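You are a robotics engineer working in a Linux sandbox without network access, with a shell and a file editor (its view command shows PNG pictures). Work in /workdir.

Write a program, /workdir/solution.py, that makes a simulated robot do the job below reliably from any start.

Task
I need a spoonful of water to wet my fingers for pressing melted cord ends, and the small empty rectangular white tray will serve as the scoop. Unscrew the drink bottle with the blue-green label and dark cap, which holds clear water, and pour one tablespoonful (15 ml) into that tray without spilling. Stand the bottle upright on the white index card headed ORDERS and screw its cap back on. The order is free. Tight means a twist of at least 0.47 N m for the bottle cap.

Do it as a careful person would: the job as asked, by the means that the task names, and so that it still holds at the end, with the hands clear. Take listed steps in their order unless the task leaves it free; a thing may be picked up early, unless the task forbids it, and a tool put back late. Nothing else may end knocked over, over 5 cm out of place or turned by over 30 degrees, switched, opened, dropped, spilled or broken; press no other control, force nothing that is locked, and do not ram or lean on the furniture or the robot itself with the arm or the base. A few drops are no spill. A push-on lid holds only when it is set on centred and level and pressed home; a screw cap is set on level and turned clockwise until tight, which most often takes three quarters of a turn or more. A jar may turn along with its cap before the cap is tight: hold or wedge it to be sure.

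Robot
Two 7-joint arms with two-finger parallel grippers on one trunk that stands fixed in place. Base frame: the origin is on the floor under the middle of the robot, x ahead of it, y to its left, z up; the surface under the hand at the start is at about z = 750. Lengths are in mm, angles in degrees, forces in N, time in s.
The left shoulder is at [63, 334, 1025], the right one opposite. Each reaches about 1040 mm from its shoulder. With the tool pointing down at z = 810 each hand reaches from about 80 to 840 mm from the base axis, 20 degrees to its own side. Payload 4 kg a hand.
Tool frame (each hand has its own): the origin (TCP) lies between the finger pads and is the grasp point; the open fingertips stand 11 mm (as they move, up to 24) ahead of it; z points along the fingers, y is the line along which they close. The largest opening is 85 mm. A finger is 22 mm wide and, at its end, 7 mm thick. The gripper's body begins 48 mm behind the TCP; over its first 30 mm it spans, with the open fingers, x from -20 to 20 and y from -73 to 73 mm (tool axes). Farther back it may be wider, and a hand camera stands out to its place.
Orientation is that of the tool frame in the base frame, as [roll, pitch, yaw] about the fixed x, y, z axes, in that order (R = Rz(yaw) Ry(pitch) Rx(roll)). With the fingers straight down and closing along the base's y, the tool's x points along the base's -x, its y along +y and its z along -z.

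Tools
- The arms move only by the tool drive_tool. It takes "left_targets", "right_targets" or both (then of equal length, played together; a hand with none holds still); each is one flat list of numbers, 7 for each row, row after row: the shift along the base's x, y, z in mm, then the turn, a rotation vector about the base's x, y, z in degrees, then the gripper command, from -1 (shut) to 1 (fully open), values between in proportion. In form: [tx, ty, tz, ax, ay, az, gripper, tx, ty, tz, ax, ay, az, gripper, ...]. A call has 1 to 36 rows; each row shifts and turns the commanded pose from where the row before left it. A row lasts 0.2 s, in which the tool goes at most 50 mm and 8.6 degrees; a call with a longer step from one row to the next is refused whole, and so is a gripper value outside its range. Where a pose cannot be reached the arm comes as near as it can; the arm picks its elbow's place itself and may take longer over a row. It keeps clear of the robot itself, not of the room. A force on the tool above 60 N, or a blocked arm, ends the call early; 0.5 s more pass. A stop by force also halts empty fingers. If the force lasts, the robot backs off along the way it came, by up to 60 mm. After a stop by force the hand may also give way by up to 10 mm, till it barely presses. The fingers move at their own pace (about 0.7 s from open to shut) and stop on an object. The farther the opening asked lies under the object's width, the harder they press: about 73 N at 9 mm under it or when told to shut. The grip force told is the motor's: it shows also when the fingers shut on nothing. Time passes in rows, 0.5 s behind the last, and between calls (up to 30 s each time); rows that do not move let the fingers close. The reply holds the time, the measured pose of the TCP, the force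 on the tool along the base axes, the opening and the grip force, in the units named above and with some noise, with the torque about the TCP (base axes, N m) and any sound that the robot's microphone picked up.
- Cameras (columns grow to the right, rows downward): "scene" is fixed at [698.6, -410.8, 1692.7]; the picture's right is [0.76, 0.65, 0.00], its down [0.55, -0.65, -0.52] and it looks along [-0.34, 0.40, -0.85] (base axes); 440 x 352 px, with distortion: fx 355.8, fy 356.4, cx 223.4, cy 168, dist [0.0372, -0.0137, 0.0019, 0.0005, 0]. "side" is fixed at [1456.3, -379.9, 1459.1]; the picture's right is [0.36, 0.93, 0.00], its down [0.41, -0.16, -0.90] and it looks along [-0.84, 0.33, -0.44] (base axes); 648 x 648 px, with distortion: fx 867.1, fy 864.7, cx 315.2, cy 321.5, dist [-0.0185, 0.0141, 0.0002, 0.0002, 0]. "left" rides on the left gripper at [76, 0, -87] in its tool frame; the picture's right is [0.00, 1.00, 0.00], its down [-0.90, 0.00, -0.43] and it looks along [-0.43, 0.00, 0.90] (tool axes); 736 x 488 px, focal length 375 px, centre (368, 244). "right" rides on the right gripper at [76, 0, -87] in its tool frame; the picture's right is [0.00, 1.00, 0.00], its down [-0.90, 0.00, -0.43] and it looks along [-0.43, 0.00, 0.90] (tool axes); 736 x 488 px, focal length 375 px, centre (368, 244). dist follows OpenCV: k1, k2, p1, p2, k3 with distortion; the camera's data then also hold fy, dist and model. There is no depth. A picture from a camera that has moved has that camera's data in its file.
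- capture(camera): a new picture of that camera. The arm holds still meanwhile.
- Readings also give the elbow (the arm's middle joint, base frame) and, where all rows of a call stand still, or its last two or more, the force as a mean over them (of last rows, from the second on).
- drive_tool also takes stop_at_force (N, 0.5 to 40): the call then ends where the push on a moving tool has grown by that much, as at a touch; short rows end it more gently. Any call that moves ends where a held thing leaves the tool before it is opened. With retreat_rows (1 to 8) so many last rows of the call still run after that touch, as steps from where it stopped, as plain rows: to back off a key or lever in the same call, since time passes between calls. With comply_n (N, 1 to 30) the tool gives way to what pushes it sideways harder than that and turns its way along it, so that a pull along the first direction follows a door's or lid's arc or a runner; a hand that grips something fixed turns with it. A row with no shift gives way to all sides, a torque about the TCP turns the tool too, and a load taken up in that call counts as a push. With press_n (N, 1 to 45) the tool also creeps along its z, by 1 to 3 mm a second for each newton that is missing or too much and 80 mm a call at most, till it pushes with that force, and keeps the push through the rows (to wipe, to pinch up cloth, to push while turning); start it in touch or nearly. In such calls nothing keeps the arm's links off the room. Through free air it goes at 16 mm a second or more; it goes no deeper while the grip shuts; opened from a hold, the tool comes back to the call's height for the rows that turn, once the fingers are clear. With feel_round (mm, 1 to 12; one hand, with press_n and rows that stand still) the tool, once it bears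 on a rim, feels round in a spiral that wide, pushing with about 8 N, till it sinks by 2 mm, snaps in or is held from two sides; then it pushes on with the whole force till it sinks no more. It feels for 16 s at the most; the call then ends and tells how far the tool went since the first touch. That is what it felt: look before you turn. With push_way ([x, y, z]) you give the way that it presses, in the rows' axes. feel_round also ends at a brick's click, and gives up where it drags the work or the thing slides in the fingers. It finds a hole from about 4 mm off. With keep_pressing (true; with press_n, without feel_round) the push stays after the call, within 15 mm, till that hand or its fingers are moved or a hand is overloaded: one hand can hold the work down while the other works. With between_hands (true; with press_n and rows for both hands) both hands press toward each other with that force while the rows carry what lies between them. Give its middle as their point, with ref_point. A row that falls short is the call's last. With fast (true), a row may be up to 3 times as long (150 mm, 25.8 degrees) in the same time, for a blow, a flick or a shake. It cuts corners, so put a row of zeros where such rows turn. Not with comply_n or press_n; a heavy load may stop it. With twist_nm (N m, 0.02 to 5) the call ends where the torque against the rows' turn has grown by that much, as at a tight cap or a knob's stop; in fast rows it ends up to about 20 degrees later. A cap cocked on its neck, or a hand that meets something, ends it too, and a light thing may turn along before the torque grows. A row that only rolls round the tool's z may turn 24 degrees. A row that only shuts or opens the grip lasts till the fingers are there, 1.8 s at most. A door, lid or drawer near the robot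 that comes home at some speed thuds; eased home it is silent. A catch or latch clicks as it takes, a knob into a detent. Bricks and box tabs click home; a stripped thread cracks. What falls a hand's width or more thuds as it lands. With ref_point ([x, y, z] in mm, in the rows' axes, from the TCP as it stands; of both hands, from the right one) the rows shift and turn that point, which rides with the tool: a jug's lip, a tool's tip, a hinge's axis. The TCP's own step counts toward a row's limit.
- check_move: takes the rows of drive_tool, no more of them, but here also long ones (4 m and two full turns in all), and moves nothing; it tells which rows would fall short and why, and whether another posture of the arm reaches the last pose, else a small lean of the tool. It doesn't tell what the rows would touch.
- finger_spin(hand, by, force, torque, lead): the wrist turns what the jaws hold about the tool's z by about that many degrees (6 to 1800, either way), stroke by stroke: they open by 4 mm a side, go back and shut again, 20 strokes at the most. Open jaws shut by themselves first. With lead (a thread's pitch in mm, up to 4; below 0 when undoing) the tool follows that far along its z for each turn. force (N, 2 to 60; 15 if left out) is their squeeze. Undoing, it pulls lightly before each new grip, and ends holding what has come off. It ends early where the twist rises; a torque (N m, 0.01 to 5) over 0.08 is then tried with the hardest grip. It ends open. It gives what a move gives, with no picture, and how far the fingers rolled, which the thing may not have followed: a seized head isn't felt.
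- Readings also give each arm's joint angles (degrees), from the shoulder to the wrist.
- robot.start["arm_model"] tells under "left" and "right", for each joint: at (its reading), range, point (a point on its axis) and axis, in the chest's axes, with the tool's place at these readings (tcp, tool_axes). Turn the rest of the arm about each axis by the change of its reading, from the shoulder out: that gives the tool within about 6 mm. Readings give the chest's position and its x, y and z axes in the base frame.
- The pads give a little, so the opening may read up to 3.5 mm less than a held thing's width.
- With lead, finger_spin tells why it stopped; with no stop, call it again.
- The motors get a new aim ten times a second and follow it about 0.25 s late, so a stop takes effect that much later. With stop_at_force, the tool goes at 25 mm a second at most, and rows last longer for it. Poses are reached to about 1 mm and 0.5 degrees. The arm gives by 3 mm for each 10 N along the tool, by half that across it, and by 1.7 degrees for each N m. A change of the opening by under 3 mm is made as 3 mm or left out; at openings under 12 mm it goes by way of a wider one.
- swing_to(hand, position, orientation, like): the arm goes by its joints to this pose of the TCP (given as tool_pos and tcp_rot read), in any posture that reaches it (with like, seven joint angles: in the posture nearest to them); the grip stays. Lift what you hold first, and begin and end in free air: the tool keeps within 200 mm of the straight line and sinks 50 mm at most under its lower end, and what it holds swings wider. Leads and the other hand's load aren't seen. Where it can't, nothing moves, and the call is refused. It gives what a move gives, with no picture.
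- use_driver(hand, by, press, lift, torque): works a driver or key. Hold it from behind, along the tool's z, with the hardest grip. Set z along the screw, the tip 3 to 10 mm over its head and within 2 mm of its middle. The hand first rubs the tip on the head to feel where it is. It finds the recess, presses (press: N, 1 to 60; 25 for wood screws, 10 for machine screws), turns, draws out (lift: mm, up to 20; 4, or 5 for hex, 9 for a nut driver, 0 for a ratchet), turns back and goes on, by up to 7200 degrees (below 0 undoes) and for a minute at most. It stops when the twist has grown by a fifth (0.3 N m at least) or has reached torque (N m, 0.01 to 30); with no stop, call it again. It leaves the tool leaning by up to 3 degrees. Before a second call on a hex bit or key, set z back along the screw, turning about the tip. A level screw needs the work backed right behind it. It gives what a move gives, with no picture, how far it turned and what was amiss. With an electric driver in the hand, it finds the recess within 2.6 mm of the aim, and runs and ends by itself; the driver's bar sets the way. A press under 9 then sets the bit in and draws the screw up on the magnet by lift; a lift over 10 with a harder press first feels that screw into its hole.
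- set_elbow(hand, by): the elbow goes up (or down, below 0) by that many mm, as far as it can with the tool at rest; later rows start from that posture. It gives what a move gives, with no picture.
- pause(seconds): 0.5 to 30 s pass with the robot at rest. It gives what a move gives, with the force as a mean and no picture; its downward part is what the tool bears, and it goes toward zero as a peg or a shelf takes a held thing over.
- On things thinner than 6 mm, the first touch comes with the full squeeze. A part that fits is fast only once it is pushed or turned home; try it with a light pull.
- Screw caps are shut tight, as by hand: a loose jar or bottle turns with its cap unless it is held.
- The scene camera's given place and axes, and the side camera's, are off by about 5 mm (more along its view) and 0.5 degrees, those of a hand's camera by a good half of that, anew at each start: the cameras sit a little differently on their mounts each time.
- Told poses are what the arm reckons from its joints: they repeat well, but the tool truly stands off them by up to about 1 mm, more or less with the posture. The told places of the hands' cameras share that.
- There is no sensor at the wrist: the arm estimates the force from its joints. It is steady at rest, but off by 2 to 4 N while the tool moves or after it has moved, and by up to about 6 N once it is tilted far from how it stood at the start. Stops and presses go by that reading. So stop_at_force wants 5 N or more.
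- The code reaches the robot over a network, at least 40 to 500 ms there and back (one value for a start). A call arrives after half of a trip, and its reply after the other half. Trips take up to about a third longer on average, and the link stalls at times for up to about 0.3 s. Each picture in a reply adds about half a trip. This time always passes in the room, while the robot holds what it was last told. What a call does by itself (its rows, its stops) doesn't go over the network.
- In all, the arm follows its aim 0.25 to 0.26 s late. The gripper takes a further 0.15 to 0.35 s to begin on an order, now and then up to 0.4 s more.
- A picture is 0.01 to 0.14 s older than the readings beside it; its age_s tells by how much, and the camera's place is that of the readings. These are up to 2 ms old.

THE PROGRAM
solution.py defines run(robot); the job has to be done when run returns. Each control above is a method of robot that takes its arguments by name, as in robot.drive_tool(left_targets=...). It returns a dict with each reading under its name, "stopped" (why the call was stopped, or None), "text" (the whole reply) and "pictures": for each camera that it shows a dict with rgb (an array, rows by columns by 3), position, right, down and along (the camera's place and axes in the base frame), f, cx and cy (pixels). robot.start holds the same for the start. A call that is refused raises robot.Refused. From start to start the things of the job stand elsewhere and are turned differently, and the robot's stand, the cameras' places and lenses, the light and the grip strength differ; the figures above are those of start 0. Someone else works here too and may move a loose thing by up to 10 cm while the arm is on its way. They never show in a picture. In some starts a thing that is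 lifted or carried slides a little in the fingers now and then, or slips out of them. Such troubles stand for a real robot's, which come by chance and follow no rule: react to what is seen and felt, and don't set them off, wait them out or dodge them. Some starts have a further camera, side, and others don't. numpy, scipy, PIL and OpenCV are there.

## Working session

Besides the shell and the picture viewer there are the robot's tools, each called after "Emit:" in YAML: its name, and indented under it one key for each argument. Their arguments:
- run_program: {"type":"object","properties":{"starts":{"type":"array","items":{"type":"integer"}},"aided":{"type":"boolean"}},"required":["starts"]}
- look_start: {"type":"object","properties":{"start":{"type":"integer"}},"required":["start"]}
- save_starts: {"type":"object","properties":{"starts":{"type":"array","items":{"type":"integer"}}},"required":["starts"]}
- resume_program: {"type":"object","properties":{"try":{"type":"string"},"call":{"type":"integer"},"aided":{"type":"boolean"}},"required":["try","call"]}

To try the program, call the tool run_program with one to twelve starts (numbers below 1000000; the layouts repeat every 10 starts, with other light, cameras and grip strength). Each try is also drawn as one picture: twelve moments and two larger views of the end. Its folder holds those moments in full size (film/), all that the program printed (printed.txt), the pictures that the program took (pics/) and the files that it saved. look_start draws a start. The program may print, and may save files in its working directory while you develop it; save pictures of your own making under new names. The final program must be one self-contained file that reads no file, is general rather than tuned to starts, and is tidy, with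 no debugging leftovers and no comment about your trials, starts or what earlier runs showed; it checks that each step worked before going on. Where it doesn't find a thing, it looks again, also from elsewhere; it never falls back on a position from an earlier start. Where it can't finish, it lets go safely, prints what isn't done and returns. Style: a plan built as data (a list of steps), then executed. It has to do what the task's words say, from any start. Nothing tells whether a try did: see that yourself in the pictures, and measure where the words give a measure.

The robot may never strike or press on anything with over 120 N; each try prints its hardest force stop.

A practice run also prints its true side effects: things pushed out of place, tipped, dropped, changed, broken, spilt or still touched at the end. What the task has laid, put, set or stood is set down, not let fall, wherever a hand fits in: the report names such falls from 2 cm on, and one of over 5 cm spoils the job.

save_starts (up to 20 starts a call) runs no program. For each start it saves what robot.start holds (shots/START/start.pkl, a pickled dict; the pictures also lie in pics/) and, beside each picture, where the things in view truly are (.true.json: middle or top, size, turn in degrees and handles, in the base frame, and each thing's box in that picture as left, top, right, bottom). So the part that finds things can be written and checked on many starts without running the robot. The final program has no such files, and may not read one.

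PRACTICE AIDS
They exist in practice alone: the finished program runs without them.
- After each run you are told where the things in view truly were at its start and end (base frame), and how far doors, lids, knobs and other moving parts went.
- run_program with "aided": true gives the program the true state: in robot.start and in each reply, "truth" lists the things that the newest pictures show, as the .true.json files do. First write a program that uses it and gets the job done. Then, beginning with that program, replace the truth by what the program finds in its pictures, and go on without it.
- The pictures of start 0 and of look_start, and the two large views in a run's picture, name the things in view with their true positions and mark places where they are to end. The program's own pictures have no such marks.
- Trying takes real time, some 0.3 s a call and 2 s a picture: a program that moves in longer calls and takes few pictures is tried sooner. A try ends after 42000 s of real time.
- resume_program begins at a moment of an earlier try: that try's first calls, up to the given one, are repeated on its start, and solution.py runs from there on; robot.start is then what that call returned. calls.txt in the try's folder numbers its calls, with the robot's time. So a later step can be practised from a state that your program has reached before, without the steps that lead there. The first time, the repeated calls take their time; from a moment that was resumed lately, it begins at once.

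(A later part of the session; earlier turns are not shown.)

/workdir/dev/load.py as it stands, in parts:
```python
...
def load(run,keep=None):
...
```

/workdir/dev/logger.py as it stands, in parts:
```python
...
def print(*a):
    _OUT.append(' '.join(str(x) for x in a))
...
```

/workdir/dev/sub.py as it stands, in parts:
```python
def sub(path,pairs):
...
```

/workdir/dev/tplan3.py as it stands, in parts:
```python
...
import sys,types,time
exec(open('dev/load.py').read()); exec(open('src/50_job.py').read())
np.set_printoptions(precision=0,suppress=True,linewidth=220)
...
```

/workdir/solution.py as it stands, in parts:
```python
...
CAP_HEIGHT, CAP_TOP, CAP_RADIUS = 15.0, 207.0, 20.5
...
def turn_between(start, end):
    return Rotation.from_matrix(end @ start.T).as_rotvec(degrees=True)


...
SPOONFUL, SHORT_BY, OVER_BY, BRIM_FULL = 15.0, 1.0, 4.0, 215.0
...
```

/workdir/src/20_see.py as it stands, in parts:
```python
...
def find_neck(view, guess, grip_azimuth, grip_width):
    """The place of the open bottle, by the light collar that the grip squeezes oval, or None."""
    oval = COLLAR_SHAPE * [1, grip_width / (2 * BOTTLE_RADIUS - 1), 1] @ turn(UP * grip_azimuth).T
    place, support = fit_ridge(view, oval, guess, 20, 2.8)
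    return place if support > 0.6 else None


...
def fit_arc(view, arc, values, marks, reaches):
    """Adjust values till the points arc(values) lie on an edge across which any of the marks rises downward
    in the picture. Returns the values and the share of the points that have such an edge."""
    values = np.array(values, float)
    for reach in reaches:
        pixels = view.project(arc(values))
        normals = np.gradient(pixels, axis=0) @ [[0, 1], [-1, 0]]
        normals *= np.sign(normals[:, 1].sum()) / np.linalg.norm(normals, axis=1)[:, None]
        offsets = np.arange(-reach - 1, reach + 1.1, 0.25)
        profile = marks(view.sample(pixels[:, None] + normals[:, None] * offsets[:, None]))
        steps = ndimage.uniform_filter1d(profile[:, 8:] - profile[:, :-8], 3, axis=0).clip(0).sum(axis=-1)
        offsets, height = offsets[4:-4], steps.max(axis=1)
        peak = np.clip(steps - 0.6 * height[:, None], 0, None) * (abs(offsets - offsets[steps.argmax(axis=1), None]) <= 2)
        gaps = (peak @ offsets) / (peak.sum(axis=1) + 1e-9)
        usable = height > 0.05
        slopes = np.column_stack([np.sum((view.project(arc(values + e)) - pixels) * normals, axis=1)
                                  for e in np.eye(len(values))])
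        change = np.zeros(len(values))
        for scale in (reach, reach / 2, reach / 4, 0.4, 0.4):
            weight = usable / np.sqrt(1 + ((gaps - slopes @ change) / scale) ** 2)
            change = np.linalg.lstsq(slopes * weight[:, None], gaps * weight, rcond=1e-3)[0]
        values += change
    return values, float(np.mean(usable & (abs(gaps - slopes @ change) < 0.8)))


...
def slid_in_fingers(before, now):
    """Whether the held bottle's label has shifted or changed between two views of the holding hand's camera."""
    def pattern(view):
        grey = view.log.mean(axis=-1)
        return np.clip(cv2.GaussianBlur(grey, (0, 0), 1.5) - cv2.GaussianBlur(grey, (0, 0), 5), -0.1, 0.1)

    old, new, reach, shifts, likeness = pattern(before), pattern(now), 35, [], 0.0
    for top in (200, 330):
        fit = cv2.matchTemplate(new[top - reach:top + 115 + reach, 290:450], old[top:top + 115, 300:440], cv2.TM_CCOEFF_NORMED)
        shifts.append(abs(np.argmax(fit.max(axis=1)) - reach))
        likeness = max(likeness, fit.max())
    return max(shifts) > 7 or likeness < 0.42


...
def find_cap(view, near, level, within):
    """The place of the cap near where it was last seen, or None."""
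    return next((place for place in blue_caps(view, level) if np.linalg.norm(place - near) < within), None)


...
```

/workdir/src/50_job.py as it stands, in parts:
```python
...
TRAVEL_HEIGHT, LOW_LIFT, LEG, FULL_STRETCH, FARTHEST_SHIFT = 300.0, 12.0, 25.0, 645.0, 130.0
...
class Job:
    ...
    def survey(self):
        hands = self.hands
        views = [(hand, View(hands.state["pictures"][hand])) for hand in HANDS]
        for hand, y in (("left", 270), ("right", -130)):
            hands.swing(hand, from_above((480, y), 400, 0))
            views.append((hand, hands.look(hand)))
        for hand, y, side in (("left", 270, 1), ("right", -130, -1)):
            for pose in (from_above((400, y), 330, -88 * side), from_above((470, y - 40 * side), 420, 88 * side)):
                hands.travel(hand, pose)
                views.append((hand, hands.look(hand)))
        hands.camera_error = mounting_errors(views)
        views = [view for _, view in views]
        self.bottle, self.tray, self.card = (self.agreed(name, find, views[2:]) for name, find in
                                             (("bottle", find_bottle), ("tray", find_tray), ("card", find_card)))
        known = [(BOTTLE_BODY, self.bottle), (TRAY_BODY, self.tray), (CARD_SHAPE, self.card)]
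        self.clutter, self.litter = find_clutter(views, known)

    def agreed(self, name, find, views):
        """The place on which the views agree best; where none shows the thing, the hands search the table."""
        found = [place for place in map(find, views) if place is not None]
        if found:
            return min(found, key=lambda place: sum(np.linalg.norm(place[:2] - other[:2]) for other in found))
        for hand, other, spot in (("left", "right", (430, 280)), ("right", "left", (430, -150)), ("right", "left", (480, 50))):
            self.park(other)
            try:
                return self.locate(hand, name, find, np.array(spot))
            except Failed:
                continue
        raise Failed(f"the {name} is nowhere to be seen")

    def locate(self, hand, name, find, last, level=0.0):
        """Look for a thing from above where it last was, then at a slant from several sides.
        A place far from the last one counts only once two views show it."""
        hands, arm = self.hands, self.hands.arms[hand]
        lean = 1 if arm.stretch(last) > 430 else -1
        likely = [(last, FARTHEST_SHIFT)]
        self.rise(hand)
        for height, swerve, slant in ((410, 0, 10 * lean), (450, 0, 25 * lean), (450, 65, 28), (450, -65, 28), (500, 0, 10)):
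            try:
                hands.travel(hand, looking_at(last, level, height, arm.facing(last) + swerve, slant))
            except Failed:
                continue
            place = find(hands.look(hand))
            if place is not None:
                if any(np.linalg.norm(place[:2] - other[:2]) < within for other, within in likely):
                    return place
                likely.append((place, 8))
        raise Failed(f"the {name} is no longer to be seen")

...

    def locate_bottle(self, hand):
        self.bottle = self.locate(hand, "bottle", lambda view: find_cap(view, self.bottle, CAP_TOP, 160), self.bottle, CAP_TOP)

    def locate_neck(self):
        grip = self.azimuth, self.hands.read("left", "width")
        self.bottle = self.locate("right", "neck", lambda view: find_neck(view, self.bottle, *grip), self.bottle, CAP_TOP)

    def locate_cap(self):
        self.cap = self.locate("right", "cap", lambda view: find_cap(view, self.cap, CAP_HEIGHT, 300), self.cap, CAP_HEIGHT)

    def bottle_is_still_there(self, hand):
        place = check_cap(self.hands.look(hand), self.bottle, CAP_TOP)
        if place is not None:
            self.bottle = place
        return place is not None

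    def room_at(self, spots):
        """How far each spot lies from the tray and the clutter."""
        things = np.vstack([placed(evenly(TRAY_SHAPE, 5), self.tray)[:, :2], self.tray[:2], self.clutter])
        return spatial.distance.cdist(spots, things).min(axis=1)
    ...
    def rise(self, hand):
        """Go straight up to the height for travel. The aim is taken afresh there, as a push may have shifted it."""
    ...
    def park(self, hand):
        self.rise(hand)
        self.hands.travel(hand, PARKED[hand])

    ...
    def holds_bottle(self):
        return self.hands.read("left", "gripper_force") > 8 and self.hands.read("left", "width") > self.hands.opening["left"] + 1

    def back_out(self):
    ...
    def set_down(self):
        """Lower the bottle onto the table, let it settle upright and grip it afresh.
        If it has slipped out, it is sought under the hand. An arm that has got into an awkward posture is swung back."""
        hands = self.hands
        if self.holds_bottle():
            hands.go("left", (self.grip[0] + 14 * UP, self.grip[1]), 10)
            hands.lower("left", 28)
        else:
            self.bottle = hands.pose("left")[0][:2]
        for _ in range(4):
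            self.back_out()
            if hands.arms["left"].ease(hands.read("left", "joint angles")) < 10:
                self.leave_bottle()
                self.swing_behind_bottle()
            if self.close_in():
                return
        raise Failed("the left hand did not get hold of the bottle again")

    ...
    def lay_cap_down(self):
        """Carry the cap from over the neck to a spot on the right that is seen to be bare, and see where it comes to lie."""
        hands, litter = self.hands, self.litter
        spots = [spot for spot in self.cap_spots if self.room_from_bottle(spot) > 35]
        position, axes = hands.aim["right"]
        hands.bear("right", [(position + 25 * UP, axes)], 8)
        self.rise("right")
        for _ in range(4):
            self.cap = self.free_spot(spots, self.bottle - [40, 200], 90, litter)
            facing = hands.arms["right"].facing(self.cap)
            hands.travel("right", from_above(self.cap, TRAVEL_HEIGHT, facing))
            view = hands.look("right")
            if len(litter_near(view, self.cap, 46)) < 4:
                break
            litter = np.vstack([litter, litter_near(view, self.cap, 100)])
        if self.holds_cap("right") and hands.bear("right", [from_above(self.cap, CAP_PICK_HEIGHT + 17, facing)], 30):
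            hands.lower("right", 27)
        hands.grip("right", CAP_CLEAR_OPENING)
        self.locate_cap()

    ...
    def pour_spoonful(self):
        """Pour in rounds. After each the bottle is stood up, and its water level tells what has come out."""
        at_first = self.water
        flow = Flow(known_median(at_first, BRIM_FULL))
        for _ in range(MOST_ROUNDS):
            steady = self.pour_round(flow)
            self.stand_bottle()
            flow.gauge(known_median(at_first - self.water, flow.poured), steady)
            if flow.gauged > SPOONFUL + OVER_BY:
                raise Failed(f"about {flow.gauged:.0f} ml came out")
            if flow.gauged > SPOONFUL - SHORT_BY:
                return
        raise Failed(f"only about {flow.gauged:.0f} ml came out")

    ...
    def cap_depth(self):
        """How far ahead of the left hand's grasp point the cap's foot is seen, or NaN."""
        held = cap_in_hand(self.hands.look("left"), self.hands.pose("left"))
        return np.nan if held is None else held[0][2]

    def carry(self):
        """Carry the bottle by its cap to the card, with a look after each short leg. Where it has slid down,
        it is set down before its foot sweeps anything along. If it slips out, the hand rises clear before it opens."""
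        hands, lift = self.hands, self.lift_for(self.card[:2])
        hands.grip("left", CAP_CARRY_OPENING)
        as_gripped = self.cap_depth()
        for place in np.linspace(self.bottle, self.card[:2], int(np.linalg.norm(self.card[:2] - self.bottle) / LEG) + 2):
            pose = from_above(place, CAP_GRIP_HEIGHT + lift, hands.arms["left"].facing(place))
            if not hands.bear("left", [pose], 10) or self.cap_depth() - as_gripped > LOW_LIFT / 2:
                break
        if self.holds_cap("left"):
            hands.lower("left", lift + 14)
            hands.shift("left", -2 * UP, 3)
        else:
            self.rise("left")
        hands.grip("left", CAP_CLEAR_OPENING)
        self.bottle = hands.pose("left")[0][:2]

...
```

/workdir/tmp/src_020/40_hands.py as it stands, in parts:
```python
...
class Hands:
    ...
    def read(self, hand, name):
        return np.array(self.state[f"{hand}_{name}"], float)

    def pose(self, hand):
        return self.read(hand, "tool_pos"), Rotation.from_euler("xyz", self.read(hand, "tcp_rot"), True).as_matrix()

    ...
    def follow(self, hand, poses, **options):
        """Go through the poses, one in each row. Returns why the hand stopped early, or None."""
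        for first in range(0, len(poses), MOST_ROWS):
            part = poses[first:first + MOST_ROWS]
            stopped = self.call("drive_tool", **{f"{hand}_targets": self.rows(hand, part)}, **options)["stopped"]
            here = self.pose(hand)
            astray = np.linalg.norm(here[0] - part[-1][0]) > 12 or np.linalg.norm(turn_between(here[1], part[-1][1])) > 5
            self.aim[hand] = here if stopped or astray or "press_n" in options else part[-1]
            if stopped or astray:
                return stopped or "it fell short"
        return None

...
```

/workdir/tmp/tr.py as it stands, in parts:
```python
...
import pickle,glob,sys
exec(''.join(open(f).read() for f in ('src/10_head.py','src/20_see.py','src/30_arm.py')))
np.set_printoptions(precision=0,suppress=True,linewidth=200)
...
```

```bash
cd /workdir && grep -h '^spin 900' runs/01[5-9]*/out.txt runs/020*/out.txt | cut -c1-140 | sed 's/\.[0-9]*$//' | sort | uniq -c | sort -k1,1nr | head -70; cat > tmp/capz.py <<'E'
import pickle,glob,numpy as np
for d in sorted(glob.glob('/workdir/runs/01[5-9]*')+glob.glob('/workdir/runs/020*')):
    try: C=pickle.load(open(d+'/calls.pkl','rb'))
    except Exception: continue
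    for n,name,k,o in C[::-1]:
        T={t['name']:t for t in o.get('truth',[]) if 'centre' in t and t['centre'][0]<800}
        if 'bottle cap' in T and 'sports drink bottle' in T:
            a,b=T['bottle cap'],T['sports drink bottle']
            print(d[-8:].strip('_start'),'%d/%d'%(a['centre'][2]-b['centre'][2],(a['yaw']-b['yaw']+180)%360-180),end='; '); break
E
python3 tmp/capz.py
```

```text
      8 spin 900 the twist at the wrist rose to the torque asked for | 254.0 strokes: 4 z 208
      7 spin 900 the twist at the wrist rose to the torque asked for | 259.0 strokes: 4 z 208
      6 spin 900 the twist at the wrist rose to the torque asked for | 245.0 strokes: 4 z 208
      6 spin 900 the twist at the wrist rose to the torque asked for | 264.0 strokes: 4 z 208
      4 spin 900 the twist at the wrist rose to the torque asked for | 250.0 strokes: 4 z 208
      4 spin 900 the twist at the wrist rose to the torque asked for | 264.0 strokes: 4 z 209
      3 spin 900 the twist at the wrist rose to the torque asked for | 254.0 strokes: 4 z 209
      3 spin 900 the twist at the wrist rose to the torque asked for | 263.0 strokes: 4 z 208
      3 spin 900 the twist at the wrist rose to the torque asked for | 263.0 strokes: 4 z 209
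      2 spin 900 the twist at the wrist rose to the torque asked for | 244.0 strokes: 4 z 209
      2 spin 900 the twist at the wrist rose to the torque asked for | 259.0 strokes: 4 z 209
      2 spin 900 the twist at the wrist rose to the torque asked for | 260.0 strokes: 4 z 208
      1 spin 900 the twist at the wrist rose to the torque asked for | 254.0 strokes: 4 z 207
      1 spin 900 the twist at the wrist rose to the torque asked for | 259.0 strokes: 4 z 207
      1 spin 900 the twist at the wrist rose to the torque asked for | 260.0 strokes: 4 z 207
      1 spin 900 the twist at the wrist rose to the torque asked for | 260.0 strokes: 4 z 209
      1 spin 900 the twist at the wrist rose to the torque asked for | 261.0 strokes: 4 z 208
80 98/-95; 81 98/-85; 82 98/-103; 83 98/-96; 84 98/-90; 85 98/-97; 86 98/-101; 87 98/0; 88 98/-85; 89 98/-89; 90 98/-108; 91 98/-90; 92 98/-104; 93 98/-96; 94 98/-96; 95 98/-94; 97 98/-104; 99 98/-86; 100 98/-98; 101 98/-91; 102 98/-94; 103 98/-96; 104 98/-89; 105 98/-95; 106 98/-92; 107 98/-93; 108 98/-85; 109 98/-93; 110 98/-99; 111 98/-90; 112 98/-108; 113 98/-99; 114 98/-98; 115 98/-92; 116 98/-104; 117 98/-102; 120 98/-106; 121 98/-90; 122 98/-91; 123 98/-89; 124 98/-90; 125 98/-102; 126 98/-92; 127 98/-93; 128 98/-77; 129 98/-101; 101 98/-90; 102 98/-93; 111 98/-94; 113 98/-109; 120 98/-103; 121 98/-90; 124 98/-89; 125 98/-90; 126 98/-86; 93 98/-109; 
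```

```bash
cd /workdir && python3 - <<'E'
import sys; sys.path.insert(0,'dev')
from sub import sub
sub('src/20_see.py',[
('''        offsets, height = offsets[4:-4], steps.max(axis=1)
        peak = np.clip(steps - 0.6 * height[:, None], 0, None) * (abs(offsets - offsets[steps.argmax(axis=1), None]) <= 2)
''','''        offsets, best, height = offsets[4:-4], steps.argmax(axis=1), steps.max(axis=1)
        peak = np.clip(steps - 0.6 * height[:, None], 0, None) * (abs(offsets - offsets[best, None]) <= 2)
'''),
('''        fit = cv2.matchTemplate(new[top - reach:top + 115 + reach, 290:450], old[top:top + 115, 300:440], cv2.TM_CCOEFF_NORMED)
''','''        fit = cv2.matchTemplate(new[top - reach:top + 115 + reach, 290:450], old[top:top + 115, 300:440],
                                cv2.TM_CCOEFF_NORMED)
''')])
sub('src/40_hands.py',[
('''            here = self.pose(hand)
            astray = np.linalg.norm(here[0] - part[-1][0]) > 12 or np.linalg.norm(turn_between(here[1], part[-1][1])) > 5
            self.aim[hand] = here if stopped or astray or "press_n" in options else part[-1]
''','''            here, goal = self.pose(hand), part[-1]
            astray = np.linalg.norm(here[0] - goal[0]) > 12 or np.linalg.norm(turn_between(here[1], goal[1])) > 5
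            self.aim[hand] = here if stopped or astray or "press_n" in options else goal
''')])
sub('src/50_job.py',[
('''        for hand, other, spot in (("left", "right", (430, 280)), ("right", "left", (430, -150)), ("right", "left", (480, 50))):
            self.park(other)
''','''        for hand, spot in (("left", (430, 280)), ("right", (430, -150)), ("right", (480, 50))):
            self.park("right" if hand == "left" else "left")
'''),
('''        self.rise(hand)
        for height, swerve, slant in ((410, 0, 10 * lean), (450, 0, 25 * lean), (450, 65, 28), (450, -65, 28), (500, 0, 10)):
''','''        viewpoints = ((410, 0, 10 * lean), (450, 0, 25 * lean), (450, 65, 28), (450, -65, 28), (500, 0, 10))
        self.rise(hand)
        for height, swerve, slant in viewpoints:
'''),
(('''    def locate_bottle(self, hand):''','''    def bottle_is_still_there'''),'''    def locate_bottle(self, hand):
        def find(view):
            return find_cap(view, self.bottle, CAP_TOP, 160)

        self.bottle = self.locate(hand, "bottle", find, self.bottle, CAP_TOP)

    def locate_neck(self):
        def find(view):
            return find_neck(view, self.bottle, self.azimuth, self.hands.read("left", "width"))

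        self.bottle = self.locate("right", "neck", find, self.bottle, CAP_TOP)

    def locate_cap(self):
        def find(view):
            return find_cap(view, self.cap, CAP_HEIGHT, 300)

        self.cap = self.locate("right", "cap", find, self.cap, CAP_HEIGHT)

'''),
('''        return self.hands.read("left", "gripper_force") > 8 and self.hands.read("left", "width") > self.hands.opening["left"] + 1
''','''        hands = self.hands
        return hands.read("left", "gripper_force") > 8 and hands.read("left", "width") > hands.opening["left"] + 1
'''),
('''        """Lower the bottle onto the table, let it settle upright and grip it afresh.
        If it has slipped out, it is sought under the hand. An arm that has got into an awkward posture is swung back."""
''','''        """Lower the bottle onto the table, let it settle upright and grip it afresh. If it has slipped out,
        it is sought under the hand. An arm that has got into an awkward posture is swung back."""
'''),
('''"""Carry the cap from over the neck to a spot on the right that is seen to be bare, and see where it comes to lie."""''',
 '''"""Carry the cap from over the neck to a spot that is seen to be bare, and see where it comes to lie."""'''),
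('''        as_gripped = self.cap_depth()
        for place in np.linspace(self.bottle, self.card[:2], int(np.linalg.norm(self.card[:2] - self.bottle) / LEG) + 2):
''','''        as_gripped, legs = self.cap_depth(), int(np.linalg.norm(self.card[:2] - self.bottle) / LEG) + 1
        for place in np.linspace(self.bottle, self.card[:2], legs + 1):
'''),
('''            if flow.gauged > SPOONFUL - SHORT_BY:
                return
''','''            if flow.gauged > SPOONFUL - SHORT_BY:
                return print(f"By the water level, {flow.gauged:.1f} ml are in the tray.")
'''),
])
E
sed -i 's/                return print(f"By the water level, {flow.gauged:.1f} ml are in the tray.")/                print(f"By the water level, {flow.gauged:.1f} ml have been poured.")\n                return/' src/50_job.py
dev/build.sh; awk 'length>120{print FILENAME": "FNR}' solution.py; sed -n '/def pour_spoonful/,$p' solution.py | head -80; ls runs/021_start93 runs/021_start93/pics | head -30
```

```text
    def pour_spoonful(self):
        """Pour in rounds. After each the bottle is stood up, and its water level tells what has come out."""
        at_first = self.water
        flow = Flow(known_median(at_first, BRIM_FULL))
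        for _ in range(MOST_ROUNDS):
            steady = self.pour_round(flow)
            self.stand_bottle()
            flow.gauge(known_median(at_first - self.water, flow.poured), steady)
            if flow.gauged > SPOONFUL + OVER_BY:
                raise Failed(f"about {flow.gauged:.0f} ml came out")
            if flow.gauged > SPOONFUL - SHORT_BY:
                print(f"By the water level, {flow.gauged:.1f} ml have been poured.")
                return
        raise Failed(f"only about {flow.gauged:.0f} ml came out")

    # -- the card

    def carry_to_card(self):
        self.park("right")
        self.leave_bottle()
        for _ in range(MOST_CARRIES):
            self.locate_card()
            self.locate_bottle("left")
            along, across = abs((self.bottle - self.card[:2]) @ turn(UP * self.card[2])[:2, :2])
            if along < 20 and across < 9:
                return
            if self.reach_for_cap("left"):
                self.carry()
        raise Failed("the bottle does not stand on the card")

    def cap_depth(self):
        """How far ahead of the left hand's grasp point the cap's foot is seen, or NaN."""
        held = cap_in_hand(self.hands.look("left"), self.hands.pose("left"))
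        return np.nan if held is None else held[0][2]

    def carry(self):
        """Carry the bottle by its cap to the card, with a look after each short leg. Where it has slid down,
        it is set down before its foot sweeps anything along. If it slips out, the hand rises clear before it opens."""
        hands, lift = self.hands, self.lift_for(self.card[:2])
        hands.grip("left", CAP_CARRY_OPENING)
        as_gripped, legs = self.cap_depth(), int(np.linalg.norm(self.card[:2] - self.bottle) / LEG) + 1
        for place in np.linspace(self.bottle, self.card[:2], legs + 1):
            pose = from_above(place, CAP_GRIP_HEIGHT + lift, hands.arms["left"].facing(place))
            if not hands.bear("left", [pose], 10) or self.cap_depth() - as_gripped > LOW_LIFT / 2:
                break
        if self.holds_cap("left"):
            hands.lower("left", lift + 14)
            hands.shift("left", -2 * UP, 3)
        else:
            self.rise("left")
        hands.grip("left", CAP_CLEAR_OPENING)
        self.bottle = hands.pose("left")[0][:2]

    # -- letting go

    def clear_right_hand(self):
        hands = self.hands
        if self.cap is not None and self.holds_cap("right"):
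            self.lay_cap_down()
        if hands.opening["right"] < CAP_CLEAR_OPENING:
            hands.grip("right", CAP_CLEAR_OPENING)
        self.park("right")

    def clear_left_hand(self):
        hands = self.hands
        if self.grip is not None:
            if self.holds_bottle():
                hands.lower("left", hands.pose("left")[0][2] - TABLE - GRIP_HEIGHT + 12)
            self.leave_bottle()
        elif hands.opening["left"] < CAP_CLEAR_OPENING:
            hands.lower("left", hands.pose("left")[0][2] - TABLE - CAP_GRIP_HEIGHT + 12)
            hands.grip("left", CAP_CLEAR_OPENING)
        self.park("left")


# Each step: its name, what it does, and the step without which it cannot be done.
PLAN = [
    ("find the bottle, the tray and the card", Job.survey, None),
    ("take hold of the bottle", Job.take_bottle, Job.survey),
    ("bring the cap within reach", Job.bring_within_reach, Job.take_bottle),
runs/021_start93:
calls.pkl
calls.txt
film
film.png
log000.pkl
log030.pkl
log060.pkl
log090.pkl
out.txt
pics
printed.txt
solution.py

runs/021_start93/pics:
000_left.json
000_left.png
000_right.json
000_right.png
000_scene.json
000_scene.png
004_left.json
004_left.png
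008_right.json
008_right.png
011_left.json
011_left.png
015_left.json
015_left.png
018_right.json
```

```bash
cd /workdir && cp solution.py tmp/final_a.py
```

```text
(no output)
```

Emit:
run_program:
  starts: [130,131,132,133,134,135,136,137,138,139,140,141]

```text
start 130: the program ran to its end; ended at 413 s after 203 calls; force stops 0; side effects: none; picture: runs/026_start130/film.png
truly, at the start (base frame, mm): sports drink bottle middle [522.0, -91.0, 852.0], turned 133.0 degrees; bead tray middle [499.0, -247.0, 759.0], turned -153.0 degrees; index card middle [421.0, 361.0, 751.0], turned -162.0 degrees; bottle cap middle [522.0, -91.0, 950.0], turned 133.0 degrees
truly, at the end (base frame, mm): sports drink bottle middle [423.0, 361.0, 854.0], turned -169.0 degrees; bead tray middle [499.0, -247.0, 759.0], turned -153.0 degrees; index card middle [421.0, 361.0, 751.0], turned -162.0 degrees; bottle cap middle [423.0, 361.0, 952.0], turned 85.0 degrees; paracord offcut middle [566.0, 476.0, 752.0]; paracord offcut middle [571.0, -506.0, 752.0]; paracord middle [653.0, -365.0, 753.0]
truly, parts that move: pepper dial turns from 0 (shut) to 90 (open) degrees: 90 at the start, 90 to 90 on the way, 90 at the end; salt dial turns from 0 (shut) to 90 (open) degrees: 0 at the start, 0 to 0 on the way, 0 at the end; right sunglasses arm turns from 0 (shut) to 90 (open) degrees: 0 at the start, 0 to 0 on the way, 0 at the end; left sunglasses arm turns from 0 (shut) to 82 (open) degrees: -0 at the start, -0 to -0 on the way, -0 at the end; gas lever slides from 0 (shut) to 3 (open) mm: -0 at the start, -0 to -0 on the way, -0 at the end; spark wheel turns from 0 (shut) to 360 (open) degrees: 0 at the start, 0 to 0 on the way, 0 at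 the end
By the water level, 14.3 ml have been poured.

start 131: the program ran to its end; ended at 413 s after 188 calls; force stops 0; side effects: none; picture: runs/026_start131/film.png
truly, at the start (base frame, mm): sports drink bottle middle [520.0, 50.0, 852.0], turned -57.0 degrees; bead tray middle [332.0, -115.0, 759.0], turned 159.0 degrees; index card middle [452.0, 343.0, 751.0], turned -115.0 degrees; bottle cap middle [520.0, 50.0, 950.0], turned -57.0 degrees; paracord middle [630.0, 53.0, 753.0]
truly, at the end (base frame, mm): sports drink bottle middle [453.0, 341.0, 854.0], turned -32.0 degrees; bead tray middle [332.0, -115.0, 759.0], turned 159.0 degrees; index card middle [452.0, 343.0, 751.0], turned -115.0 degrees; bottle cap middle [453.0, 341.0, 952.0], turned -121.0 degrees; paracord offcut middle [566.0, 426.0, 752.0]; paracord offcut middle [571.0, -556.0, 752.0]; paracord middle [653.0, -415.0, 753.0]
truly, parts that move: pepper dial turns from 0 (shut) to 90 (open) degrees: 90 at the start, 90 to 90 on the way, 90 at the end; salt dial turns from 0 (shut) to 90 (open) degrees: 0 at the start, 0 to 0 on the way, 0 at the end; left sunglasses arm turns from 0 (shut) to 82 (open) degrees: -0 at the start, -0 to -0 on the way, -0 at the end; right sunglasses arm turns from 0 (shut) to 90 (open) degrees: 0 at the start, 0 to 0 on the way, 0 at the end; spark wheel turns from 0 (shut) to 360 (open) degrees: 0 at the start, 0 to 0 on the way, 0 at the end
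By the water level, 17.0 ml have been poured.

start 132: the program ran to its end; ended at 524 s after 254 calls; force stops 0; side effects: none; picture: runs/026_start132/film.png
truly, at the start (base frame, mm): sports drink bottle middle [501.0, 56.0, 852.0], turned 73.0 degrees; bead tray middle [423.0, -96.0, 759.0], turned 31.0 degrees; index card middle [416.0, 293.0, 751.0], turned -145.0 degrees; bottle cap middle [501.0, 56.0, 950.0], turned 73.0 degrees; shaker lid middle [626.0, 186.0, 831.0], turned -52.0 degrees; pepper dial middle [626.0, 186.0, 830.0], turned to 90.0 degrees (shut 0.0, open 90.0); shaker lid middle [656.0, 148.0, 831.0], turned -70.0 degrees; salt dial middle [657.0, 148.0, 830.0], turned to 0.0 degrees (shut 0.0, open 90.0); pepper shaker middle [626.0, 186.0, 791.0], turned -52.0 degrees; paracord middle [580.0, 103.0, 753.0]; salt shaker middle [656.0, 148.0, 791.0], turned -70.0 degrees
truly, at the end (base frame, mm): sports drink bottle middle [414.0, 293.0, 854.0], turned 112.0 degrees; bead tray middle [423.0, -96.0, 759.0], turned 31.0 degrees; index card middle [416.0, 293.0, 751.0], turned -145.0 degrees; bottle cap middle [414.0, 293.0, 952.0], turned 7.0 degrees; paracord offcut middle [516.0, 476.0, 752.0]; paracord offcut middle [521.0, -506.0, 752.0]; paracord middle [603.0, -365.0, 753.0]; shaker lid middle [626.0, 186.0, 831.0], turned -52.0 degrees; pepper dial middle [626.0, 186.0, 830.0], turned to 90.0 degrees (shut 0.0, open 90.0)
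truly, parts that move: pepper dial turns from 0 (shut) to 90 (open) degrees: 90 at the start, 90 to 90 on the way, 90 at the end; salt dial turns from 0 (shut) to 90 (open) degrees: 0 at the start, 0 to 0 on the way, 0 at the end; right sunglasses arm turns from 0 (shut) to 90 (open) degrees: 0 at the start, 0 to 0 on the way, 0 at the end; left sunglasses arm turns from 0 (shut) to 82 (open) degrees: -0 at the start, -0 to -0 on the way, -0 at the end; gas lever slides from 0 (shut) to 3 (open) mm: -0 at the start, -0 to -0 on the way, -0 at the end; spark wheel turns from 0 (shut) to 360 (open) degrees: 0 at the start, 0 to 0 on the way, 0 at the end
By the water level, 16.4 ml have been poured.

start 133: the program ran to its end; ended at 498 s after 251 calls; force stops 0; side effects: none; picture: runs/026_start133/film.png
truly, at the start (base frame, mm): sports drink bottle middle [490.0, -19.0, 852.0], turned 40.0 degrees; bead tray middle [295.0, -270.0, 759.0], turned 64.0 degrees; index card middle [370.0, 280.0, 751.0], turned -89.0 degrees; bottle cap middle [490.0, -19.0, 950.0], turned 40.0 degrees; shaker lid middle [627.0, 185.0, 831.0], turned -52.0 degrees; pepper dial middle [626.0, 186.0, 830.0], turned to 90.0 degrees (shut 0.0, open 90.0); shaker lid middle [656.0, 148.0, 831.0], turned -70.0 degrees; salt dial middle [657.0, 148.0, 830.0], turned to 0.0 degrees (shut 0.0, open 90.0); pepper shaker middle [627.0, 185.0, 791.0], turned -52.0 degrees; paracord middle [580.0, 103.0, 753.0]; salt shaker middle [656.0, 148.0, 791.0], turned -70.0 degrees; left sunglasses arm middle [696.0, -24.0, 773.0], turned to -0.0 degrees (shut 0.0, open 82.0)
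truly, at the end (base frame, mm): sports drink bottle middle [370.0, 292.0, 854.0], turned 81.0 degrees; bead tray middle [295.0, -270.0, 759.0], turned 64.0 degrees; index card middle [370.0, 280.0, 751.0], turned -89.0 degrees; bottle cap middle [370.0, 292.0, 952.0], turned -23.0 degrees; paracord offcut middle [516.0, 476.0, 752.0]; paracord offcut middle [521.0, -506.0, 752.0]; paracord middle [603.0, -365.0, 753.0]; shaker lid middle [627.0, 185.0, 831.0], turned -52.0 degrees; pepper dial middle [626.0, 186.0, 830.0], turned to 90.0 degrees (shut 0.0, open 90.0)
truly, parts that move: pepper dial turns from 0 (shut) to 90 (open) degrees: 90 at the start, 90 to 90 on the way, 90 at the end; salt dial turns from 0 (shut) to 90 (open) degrees: 0 at the start, 0 to 0 on the way, 0 at the end; left sunglasses arm turns from 0 (shut) to 82 (open) degrees: -0 at the start, -0 to -0 on the way, -0 at the end; right sunglasses arm turns from 0 (shut) to 90 (open) degrees: 0 at the start, 0 to 0 on the way, 0 at the end; gas lever slides from 0 (shut) to 3 (open) mm: -0 at the start, -0 to -0 on the way, -0 at the end; spark wheel turns from 0 (shut) to 360 (open) degrees: 0 at the start, 0 to 0 on the way, 0 at the end
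By the water level, 14.2 ml have been poured.

start 134: the program ran to its end; ended at 455 s after 184 calls; force stops 0; side effects: none; picture: runs/026_start134/film.png
truly, at the start (base frame, mm): sports drink bottle middle [532.0, -56.0, 852.0], turned -63.0 degrees; bead tray middle [515.0, -226.0, 759.0], turned -42.0 degrees; index card middle [367.0, 30.0, 751.0], turned -113.0 degrees; bottle cap middle [532.0, -56.0, 950.0], turned -63.0 degrees
truly, at the end (base frame, mm): sports drink bottle middle [369.0, 28.0, 854.0], turned -69.0 degrees; bead tray middle [515.0, -226.0, 759.0], turned -42.0 degrees; index card middle [367.0, 30.0, 751.0], turned -113.0 degrees; paracord offcut middle [566.0, 426.0, 752.0]; bottle cap middle [369.0, 28.0, 952.0], turned -166.0 degrees; paracord middle [653.0, -415.0, 753.0]
truly, parts that move: pepper dial turns from 0 (shut) to 90 (open) degrees: 90 at the start, 90 to 90 on the way, 90 at the end; salt dial turns from 0 (shut) to 90 (open) degrees: 0 at the start, 0 to 0 on the way, 0 at the end; left sunglasses arm turns from 0 (shut) to 82 (open) degrees: -0 at the start, -0 to -0 on the way, -0 at the end; right sunglasses arm turns from 0 (shut) to 90 (open) degrees: 0 at the start, 0 to 0 on the way, 0 at the end; gas lever slides from 0 (shut) to 3 (open) mm: -0 at the start, -0 to -0 on the way, -0 at the end; spark wheel turns from 0 (shut) to 360 (open) degrees: 0 at the start, 0 to 0 on the way, 0 at the end
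By the water level, 14.4 ml have been poured.

start 135: the program ran to its end; ended at 483 s after 225 calls; force stops 0; side effects: none; picture: runs/026_start135/film.png
truly, at the start (base frame, mm): sports drink bottle middle [511.0, -101.0, 852.0], turned -177.0 degrees; bead tray middle [468.0, -304.0, 759.0], turned -167.0 degrees; index card middle [420.0, 321.0, 751.0], turned 84.0 degrees; bottle cap middle [511.0, -101.0, 950.0], turned -177.0 degrees; shaker lid middle [627.0, 135.0, 831.0], turned -52.0 degrees; pepper dial middle [626.0, 136.0, 830.0], turned to 90.0 degrees (shut 0.0, open 90.0); shaker lid middle [656.0, 98.0, 831.0], turned -70.0 degrees; salt dial middle [657.0, 98.0, 830.0], turned to 0.0 degrees (shut 0.0, open 90.0); pepper shaker middle [627.0, 135.0, 791.0], turned -52.0 degrees; salt shaker middle [656.0, 98.0, 791.0], turned -70.0 degrees; paracord middle [580.0, 53.0, 753.0]
truly, at the end (base frame, mm): sports drink bottle middle [418.0, 319.0, 854.0], turned -144.0 degrees; bead tray middle [468.0, -304.0, 759.0], turned -167.0 degrees; index card middle [420.0, 321.0, 751.0], turned 84.0 degrees; bottle cap middle [418.0, 319.0, 952.0], turned 125.0 degrees; paracord offcut middle [516.0, 426.0, 752.0]; paracord middle [603.0, -415.0, 753.0]; paracord offcut middle [521.0, -556.0, 752.0]
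truly, parts that move: pepper dial turns from 0 (shut) to 90 (open) degrees: 90 at the start, 90 to 90 on the way, 90 at the end; salt dial turns from 0 (shut) to 90 (open) degrees: 0 at the start, 0 to 0 on the way, 0 at the end; left sunglasses arm turns from 0 (shut) to 82 (open) degrees: -0 at the start, -0 to -0 on the way, -0 at the end; right sunglasses arm turns from 0 (shut) to 90 (open) degrees: 0 at the start, 0 to 0 on the way, 0 at the end; gas lever slides from 0 (shut) to 3 (open) mm: -0 at the start, -0 to -0 on the way, -0 at the end; spark wheel turns from 0 (shut) to 360 (open) degrees: 0 at the start, 0 to 0 on the way, 0 at the end
By the water level, 14.8 ml have been poured.

start 136: the program ran to its end; ended at 642 s after 321 calls; force stops 0; side effects: none; picture: runs/026_start136/film.png
truly, at the start (base frame, mm): sports drink bottle middle [496.0, 129.0, 852.0], turned 72.0 degrees; bead tray middle [282.0, -16.0, 759.0], turned 3.0 degrees; index card middle [310.0, 253.0, 751.0], turned -27.0 degrees; bottle cap middle [496.0, 129.0, 950.0], turned 72.0 degrees; paracord middle [580.0, 103.0, 753.0]; shaker lid middle [627.0, 185.0, 831.0], turned -52.0 degrees; pepper dial middle [626.0, 186.0, 830.0], turned to 90.0 degrees (shut 0.0, open 90.0); shaker lid middle [656.0, 148.0, 831.0], turned -70.0 degrees; salt dial middle [657.0, 148.0, 830.0], turned to 0.0 degrees (shut 0.0, open 90.0)
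truly, at the end (base frame, mm): sports drink bottle middle [310.0, 254.0, 854.0], turned 73.0 degrees; bead tray middle [282.0, -16.0, 759.0], turned 3.0 degrees; index card middle [310.0, 253.0, 751.0], turned -27.0 degrees; bottle cap middle [310.0, 254.0, 952.0], turned -12.0 degrees; paracord offcut middle [516.0, 476.0, 752.0]; paracord offcut middle [521.0, -506.0, 752.0]; paracord middle [603.0, -365.0, 753.0]; shaker lid middle [627.0, 185.0, 831.0], turned -52.0 degrees; pepper dial middle [626.0, 186.0, 830.0], turned to 90.0 degrees (shut 0.0, open 90.0)
truly, parts that move: pepper dial turns from 0 (shut) to 90 (open) degrees: 90 at the start, 90 to 90 on the way, 90 at the end; salt dial turns from 0 (shut) to 90 (open) degrees: 0 at the start, 0 to 0 on the way, 0 at the end; right sunglasses arm turns from 0 (shut) to 90 (open) degrees: 0 at the start, 0 to 0 on the way, 0 at the end; left sunglasses arm turns from 0 (shut) to 82 (open) degrees: -0 at the start, -0 to -0 on the way, -0 at the end; spark wheel turns from 0 (shut) to 360 (open) degrees: 0 at the start, 0 to 0 on the way, 0 at the end
By the water level, 16.6 ml have been poured.

start 137: the program ran to its end; ended at 561 s after 247 calls; force stops 0; side effects: none; picture: runs/026_start137/film.png
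truly, at the start (base frame, mm): sports drink bottle middle [540.0, 141.0, 852.0], turned 52.0 degrees; bead tray middle [378.0, 26.0, 759.0], turned 139.0 degrees; index card middle [415.0, 443.0, 751.0], turned -133.0 degrees; bottle cap middle [540.0, 141.0, 950.0], turned 52.0 degrees; paracord offcut middle [566.0, 526.0, 752.0]; paracord middle [630.0, 153.0, 753.0]; shaker lid middle [677.0, 235.0, 831.0], turned -52.0 degrees; pepper dial middle [676.0, 236.0, 830.0], turned to 90.0 degrees (shut 0.0, open 90.0); shaker lid middle [706.0, 198.0, 831.0], turned -70.0 degrees; salt dial middle [707.0, 198.0, 830.0], turned to 0.0 degrees (shut 0.0, open 90.0)
truly, at the end (base frame, mm): sports drink bottle middle [413.0, 442.0, 854.0], turned 95.0 degrees; bead tray middle [378.0, 26.0, 759.0], turned 139.0 degrees; index card middle [415.0, 443.0, 751.0], turned -133.0 degrees; bottle cap middle [413.0, 442.0, 952.0], turned 4.0 degrees; paracord offcut middle [571.0, -456.0, 752.0]; paracord offcut middle [566.0, 526.0, 752.0]; shaker lid middle [677.0, 235.0, 831.0], turned -52.0 degrees; pepper dial middle [676.0, 236.0, 830.0], turned to 90.0 degrees (shut 0.0, open 90.0)
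truly, parts that move: pepper dial turns from 0 (shut) to 90 (open) degrees: 90 at the start, 90 to 90 on the way, 90 at the end; salt dial turns from 0 (shut) to 90 (open) degrees: 0 at the start, 0 to 0 on the way, 0 at the end; left sunglasses arm turns from 0 (shut) to 82 (open) degrees: -0 at the start, -0 to -0 on the way, -0 at the end; right sunglasses arm turns from 0 (shut) to 90 (open) degrees: 0 at the start, 0 to 0 on the way, 0 at the end
By the water level, 14.2 ml have been poured.

start 138: the program ran to its end; ended at 620 s after 323 calls; force stops 0; side effects: none; picture: runs/026_start138/film.png
truly, at the start (base frame, mm): sports drink bottle middle [542.0, -49.0, 852.0], turned 158.0 degrees; bead tray middle [333.0, -198.0, 759.0], turned -173.0 degrees; index card middle [459.0, 321.0, 751.0], turned -60.0 degrees; bottle cap middle [542.0, -49.0, 950.0], turned 158.0 degrees; shaker lid middle [677.0, 135.0, 831.0], turned -52.0 degrees; pepper dial middle [676.0, 136.0, 830.0], turned to 90.0 degrees (shut 0.0, open 90.0); shaker lid middle [706.0, 98.0, 831.0], turned -70.0 degrees; salt dial middle [707.0, 98.0, 830.0], turned to 0.0 degrees (shut 0.0, open 90.0); pepper shaker middle [677.0, 135.0, 791.0], turned -52.0 degrees; paracord middle [630.0, 53.0, 753.0]; salt shaker middle [706.0, 98.0, 791.0], turned -70.0 degrees; paracord offcut middle [566.0, 426.0, 752.0]
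truly, at the end (base frame, mm): sports drink bottle middle [456.0, 326.0, 854.0], turned -165.0 degrees; bead tray middle [333.0, -198.0, 759.0], turned -173.0 degrees; index card middle [459.0, 321.0, 751.0], turned -60.0 degrees; bottle cap middle [456.0, 326.0, 952.0], turned 103.0 degrees; paracord offcut middle [566.0, 426.0, 752.0]; paracord offcut middle [571.0, -556.0, 752.0]; paracord middle [653.0, -415.0, 753.0]
truly, parts that move: pepper dial turns from 0 (shut) to 90 (open) degrees: 90 at the start, 90 to 90 on the way, 90 at the end; salt dial turns from 0 (shut) to 90 (open) degrees: 0 at the start, 0 to 0 on the way, 0 at the end; left sunglasses arm turns from 0 (shut) to 82 (open) degrees: -0 at the start, -0 to -0 on the way, -0 at the end; right sunglasses arm turns from 0 (shut) to 90 (open) degrees: 0 at the start, 0 to 0 on the way, 0 at the end; gas lever slides from 0 (shut) to 3 (open) mm: -0 at the start, -0 to -0 on the way, -0 at the end; spark wheel turns from 0 (shut) to 360 (open) degrees: 0 at the start, 0 to 0 on the way, 0 at the end
By the water level, 14.1 ml have been poured.

start 139: the program ran to its end; ended at 470 s after 230 calls; force stops 0; side effects: none; picture: runs/026_start139/film.png
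truly, at the start (base frame, mm): sports drink bottle middle [494.0, 22.0, 852.0], turned 161.0 degrees; bead tray middle [474.0, -124.0, 759.0], turned 72.0 degrees; index card middle [286.0, 25.0, 751.0], turned 105.0 degrees; bottle cap middle [494.0, 22.0, 950.0], turned 161.0 degrees; shaker lid middle [626.0, 186.0, 831.0], turned -52.0 degrees; pepper dial middle [626.0, 186.0, 830.0], turned to 90.0 degrees (shut 0.0, open 90.0); shaker lid middle [656.0, 148.0, 831.0], turned -70.0 degrees; salt dial middle [657.0, 148.0, 830.0], turned to 0.0 degrees (shut 0.0, open 90.0); pepper shaker middle [626.0, 186.0, 791.0], turned -52.0 degrees; right sunglasses arm middle [711.0, -144.0, 773.0], turned to 0.0 degrees (shut 0.0, open 90.0); paracord middle [603.0, -365.0, 753.0]; beaded sleeve middle [675.0, -301.0, 758.0], turned 130.0 degrees; salt shaker middle [656.0, 148.0, 791.0], turned -70.0 degrees; paracord middle [580.0, 103.0, 753.0]; lighter middle [679.0, -297.0, 758.0], turned 130.0 degrees; left sunglasses arm middle [696.0, -23.0, 773.0], turned to -0.0 degrees (shut 0.0, open 82.0)
truly, at the end (base frame, mm): sports drink bottle middle [287.0, 25.0, 854.0], turned 144.0 degrees; bead tray middle [474.0, -124.0, 759.0], turned 72.0 degrees; index card middle [286.0, 25.0, 751.0], turned 105.0 degrees; paracord offcut middle [516.0, 476.0, 752.0]; paracord offcut middle [521.0, -506.0, 752.0]; paracord middle [603.0, -365.0, 753.0]; shaker lid middle [626.0, 186.0, 831.0], turned -52.0 degrees; pepper dial middle [626.0, 186.0, 830.0], turned to 90.0 degrees (shut 0.0, open 90.0)
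truly, parts that move: pepper dial turns from 0 (shut) to 90 (open) degrees: 90 at the start, 90 to 90 on the way, 90 at the end; salt dial turns from 0 (shut) to 90 (open) degrees: 0 at the start, 0 to 0 on the way, 0 at the end; right sunglasses arm turns from 0 (shut) to 90 (open) degrees: 0 at the start, 0 to 0 on the way, 0 at the end; left sunglasses arm turns from 0 (shut) to 82 (open) degrees: -0 at the start, -0 to -0 on the way, -0 at the end; gas lever slides from 0 (shut) to 3 (open) mm: -0 at the start, -0 to -0 on the way, -0 at the end; spark wheel turns from 0 (shut) to 360 (open) degrees: 0 at the start, 0 to 0 on the way, 0 at the end
By the water level, 14.4 ml have been poured.

start 140: the program ran to its end; ended at 535 s after 265 calls; force stops 0; side effects: none; picture: runs/026_start140/film.png
truly, at the start (base frame, mm): sports drink bottle middle [522.0, -91.0, 852.0], turned 133.0 degrees; bead tray middle [499.0, -247.0, 759.0], turned -153.0 degrees; index card middle [421.0, 361.0, 751.0], turned -162.0 degrees; bottle cap middle [522.0, -91.0, 950.0], turned 133.0 degrees
truly, at the end (base frame, mm): sports drink bottle middle [420.0, 362.0, 854.0], turned -168.0 degrees; bead tray middle [499.0, -247.0, 759.0], turned -153.0 degrees; index card middle [421.0, 361.0, 751.0], turned -162.0 degrees; bottle cap middle [420.0, 362.0, 952.0], turned 98.0 degrees; paracord offcut middle [566.0, 476.0, 752.0]; paracord offcut middle [571.0, -506.0, 752.0]; paracord middle [653.0, -365.0, 753.0]
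truly, parts that move: pepper dial turns from 0 (shut) to 90 (open) degrees: 90 at the start, 90 to 90 on the way, 90 at the end; salt dial turns from 0 (shut) to 90 (open) degrees: 0 at the start, 0 to 0 on the way, 0 at the end; right sunglasses arm turns from 0 (shut) to 90 (open) degrees: 0 at the start, 0 to 0 on the way, 0 at the end; left sunglasses arm turns from 0 (shut) to 82 (open) degrees: -0 at the start, -0 to -0 on the way, -0 at the end; gas lever slides from 0 (shut) to 3 (open) mm: -0 at the start, -0 to -0 on the way, -0 at the end; spark wheel turns from 0 (shut) to 360 (open) degrees: 0 at the start, 0 to 0 on the way, 0 at the end
By the water level, 14.2 ml have been poured.

start 141: the program ran to its end; ended at 497 s after 196 calls; force stops 0; side effects: none; picture: runs/026_start141/film.png
truly, at the start (base frame, mm): sports drink bottle middle [520.0, 50.0, 852.0], turned -57.0 degrees; bead tray middle [332.0, -115.0, 759.0], turned 159.0 degrees; index card middle [452.0, 343.0, 751.0], turned -115.0 degrees; bottle cap middle [520.0, 50.0, 950.0], turned -57.0 degrees; shaker lid middle [677.0, 135.0, 831.0], turned -52.0 degrees; pepper dial middle [676.0, 136.0, 830.0], turned to 90.0 degrees (shut 0.0, open 90.0); shaker lid middle [706.0, 98.0, 831.0], turned -70.0 degrees; salt dial middle [707.0, 98.0, 830.0], turned to 0.0 degrees (shut 0.0, open 90.0); pepper shaker middle [677.0, 135.0, 791.0], turned -52.0 degrees
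truly, at the end (base frame, mm): sports drink bottle middle [449.0, 343.0, 854.0], turned -34.0 degrees; bead tray middle [332.0, -115.0, 759.0], turned 159.0 degrees; index card middle [452.0, 343.0, 751.0], turned -115.0 degrees; bottle cap middle [449.0, 343.0, 952.0], turned -125.0 degrees; paracord offcut middle [566.0, 426.0, 752.0]; paracord middle [653.0, -415.0, 753.0]
truly, parts that move: pepper dial turns from 0 (shut) to 90 (open) degrees: 90 at the start, 90 to 90 on the way, 90 at the end; salt dial turns from 0 (shut) to 90 (open) degrees: 0 at the start, 0 to 0 on the way, 0 at the end; left sunglasses arm turns from 0 (shut) to 82 (open) degrees: -0 at the start, -0 to -0 on the way, -0 at the end; right sunglasses arm turns from 0 (shut) to 90 (open) degrees: 0 at the start, 0 to 0 on the way, 0 at the end; spark wheel turns from 0 (shut) to 360 (open) degrees: 0 at the start, 0 to 0 on the way, 0 at the end
By the water level, 15.7 ml have been poured.
```

```bash
cd /workdir; ls runs/026_start131 runs/026_start131/film; cat runs/026_start131/printed.txt; ls runs/026_start131/pics | wc -l; tail -5 runs/026_start131/calls.txt; grep -h -i -E "not done|thud|fell|left the tool" runs/026*/printed.txt runs/026*/calls.txt | head; cat runs/026_start131/pics/004_left.json
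```

```text
runs/026_start131:
calls.txt
film
film.png
pics
printed.txt
solution.py

runs/026_start131/film:
00_0s.png
01_26s.png
02_47s.png
03_78s.png
04_94s.png
05_135s.png
06_156s.png
07_186s.png
08_226s.png
09_269s.png
10_362s.png
11_413s.png
By the water level, 17.0 ml have been poured.
134
184 408.5 s capture
185 410.1 s drive_tool
186 410.2 s capture
187 411.3 s drive_tool
188 412.8 s drive_tool
{"position": [555.8, 270.6, 1235.7], "right": [0.0043, -1.0, -0.0009], "down": [-0.902, -0.0042, 0.4318], "along": [-0.4318, -0.001, -0.902], "f": 375.3, "cx": 368.0, "cy": 244.0, "age_s": 0.089}
```

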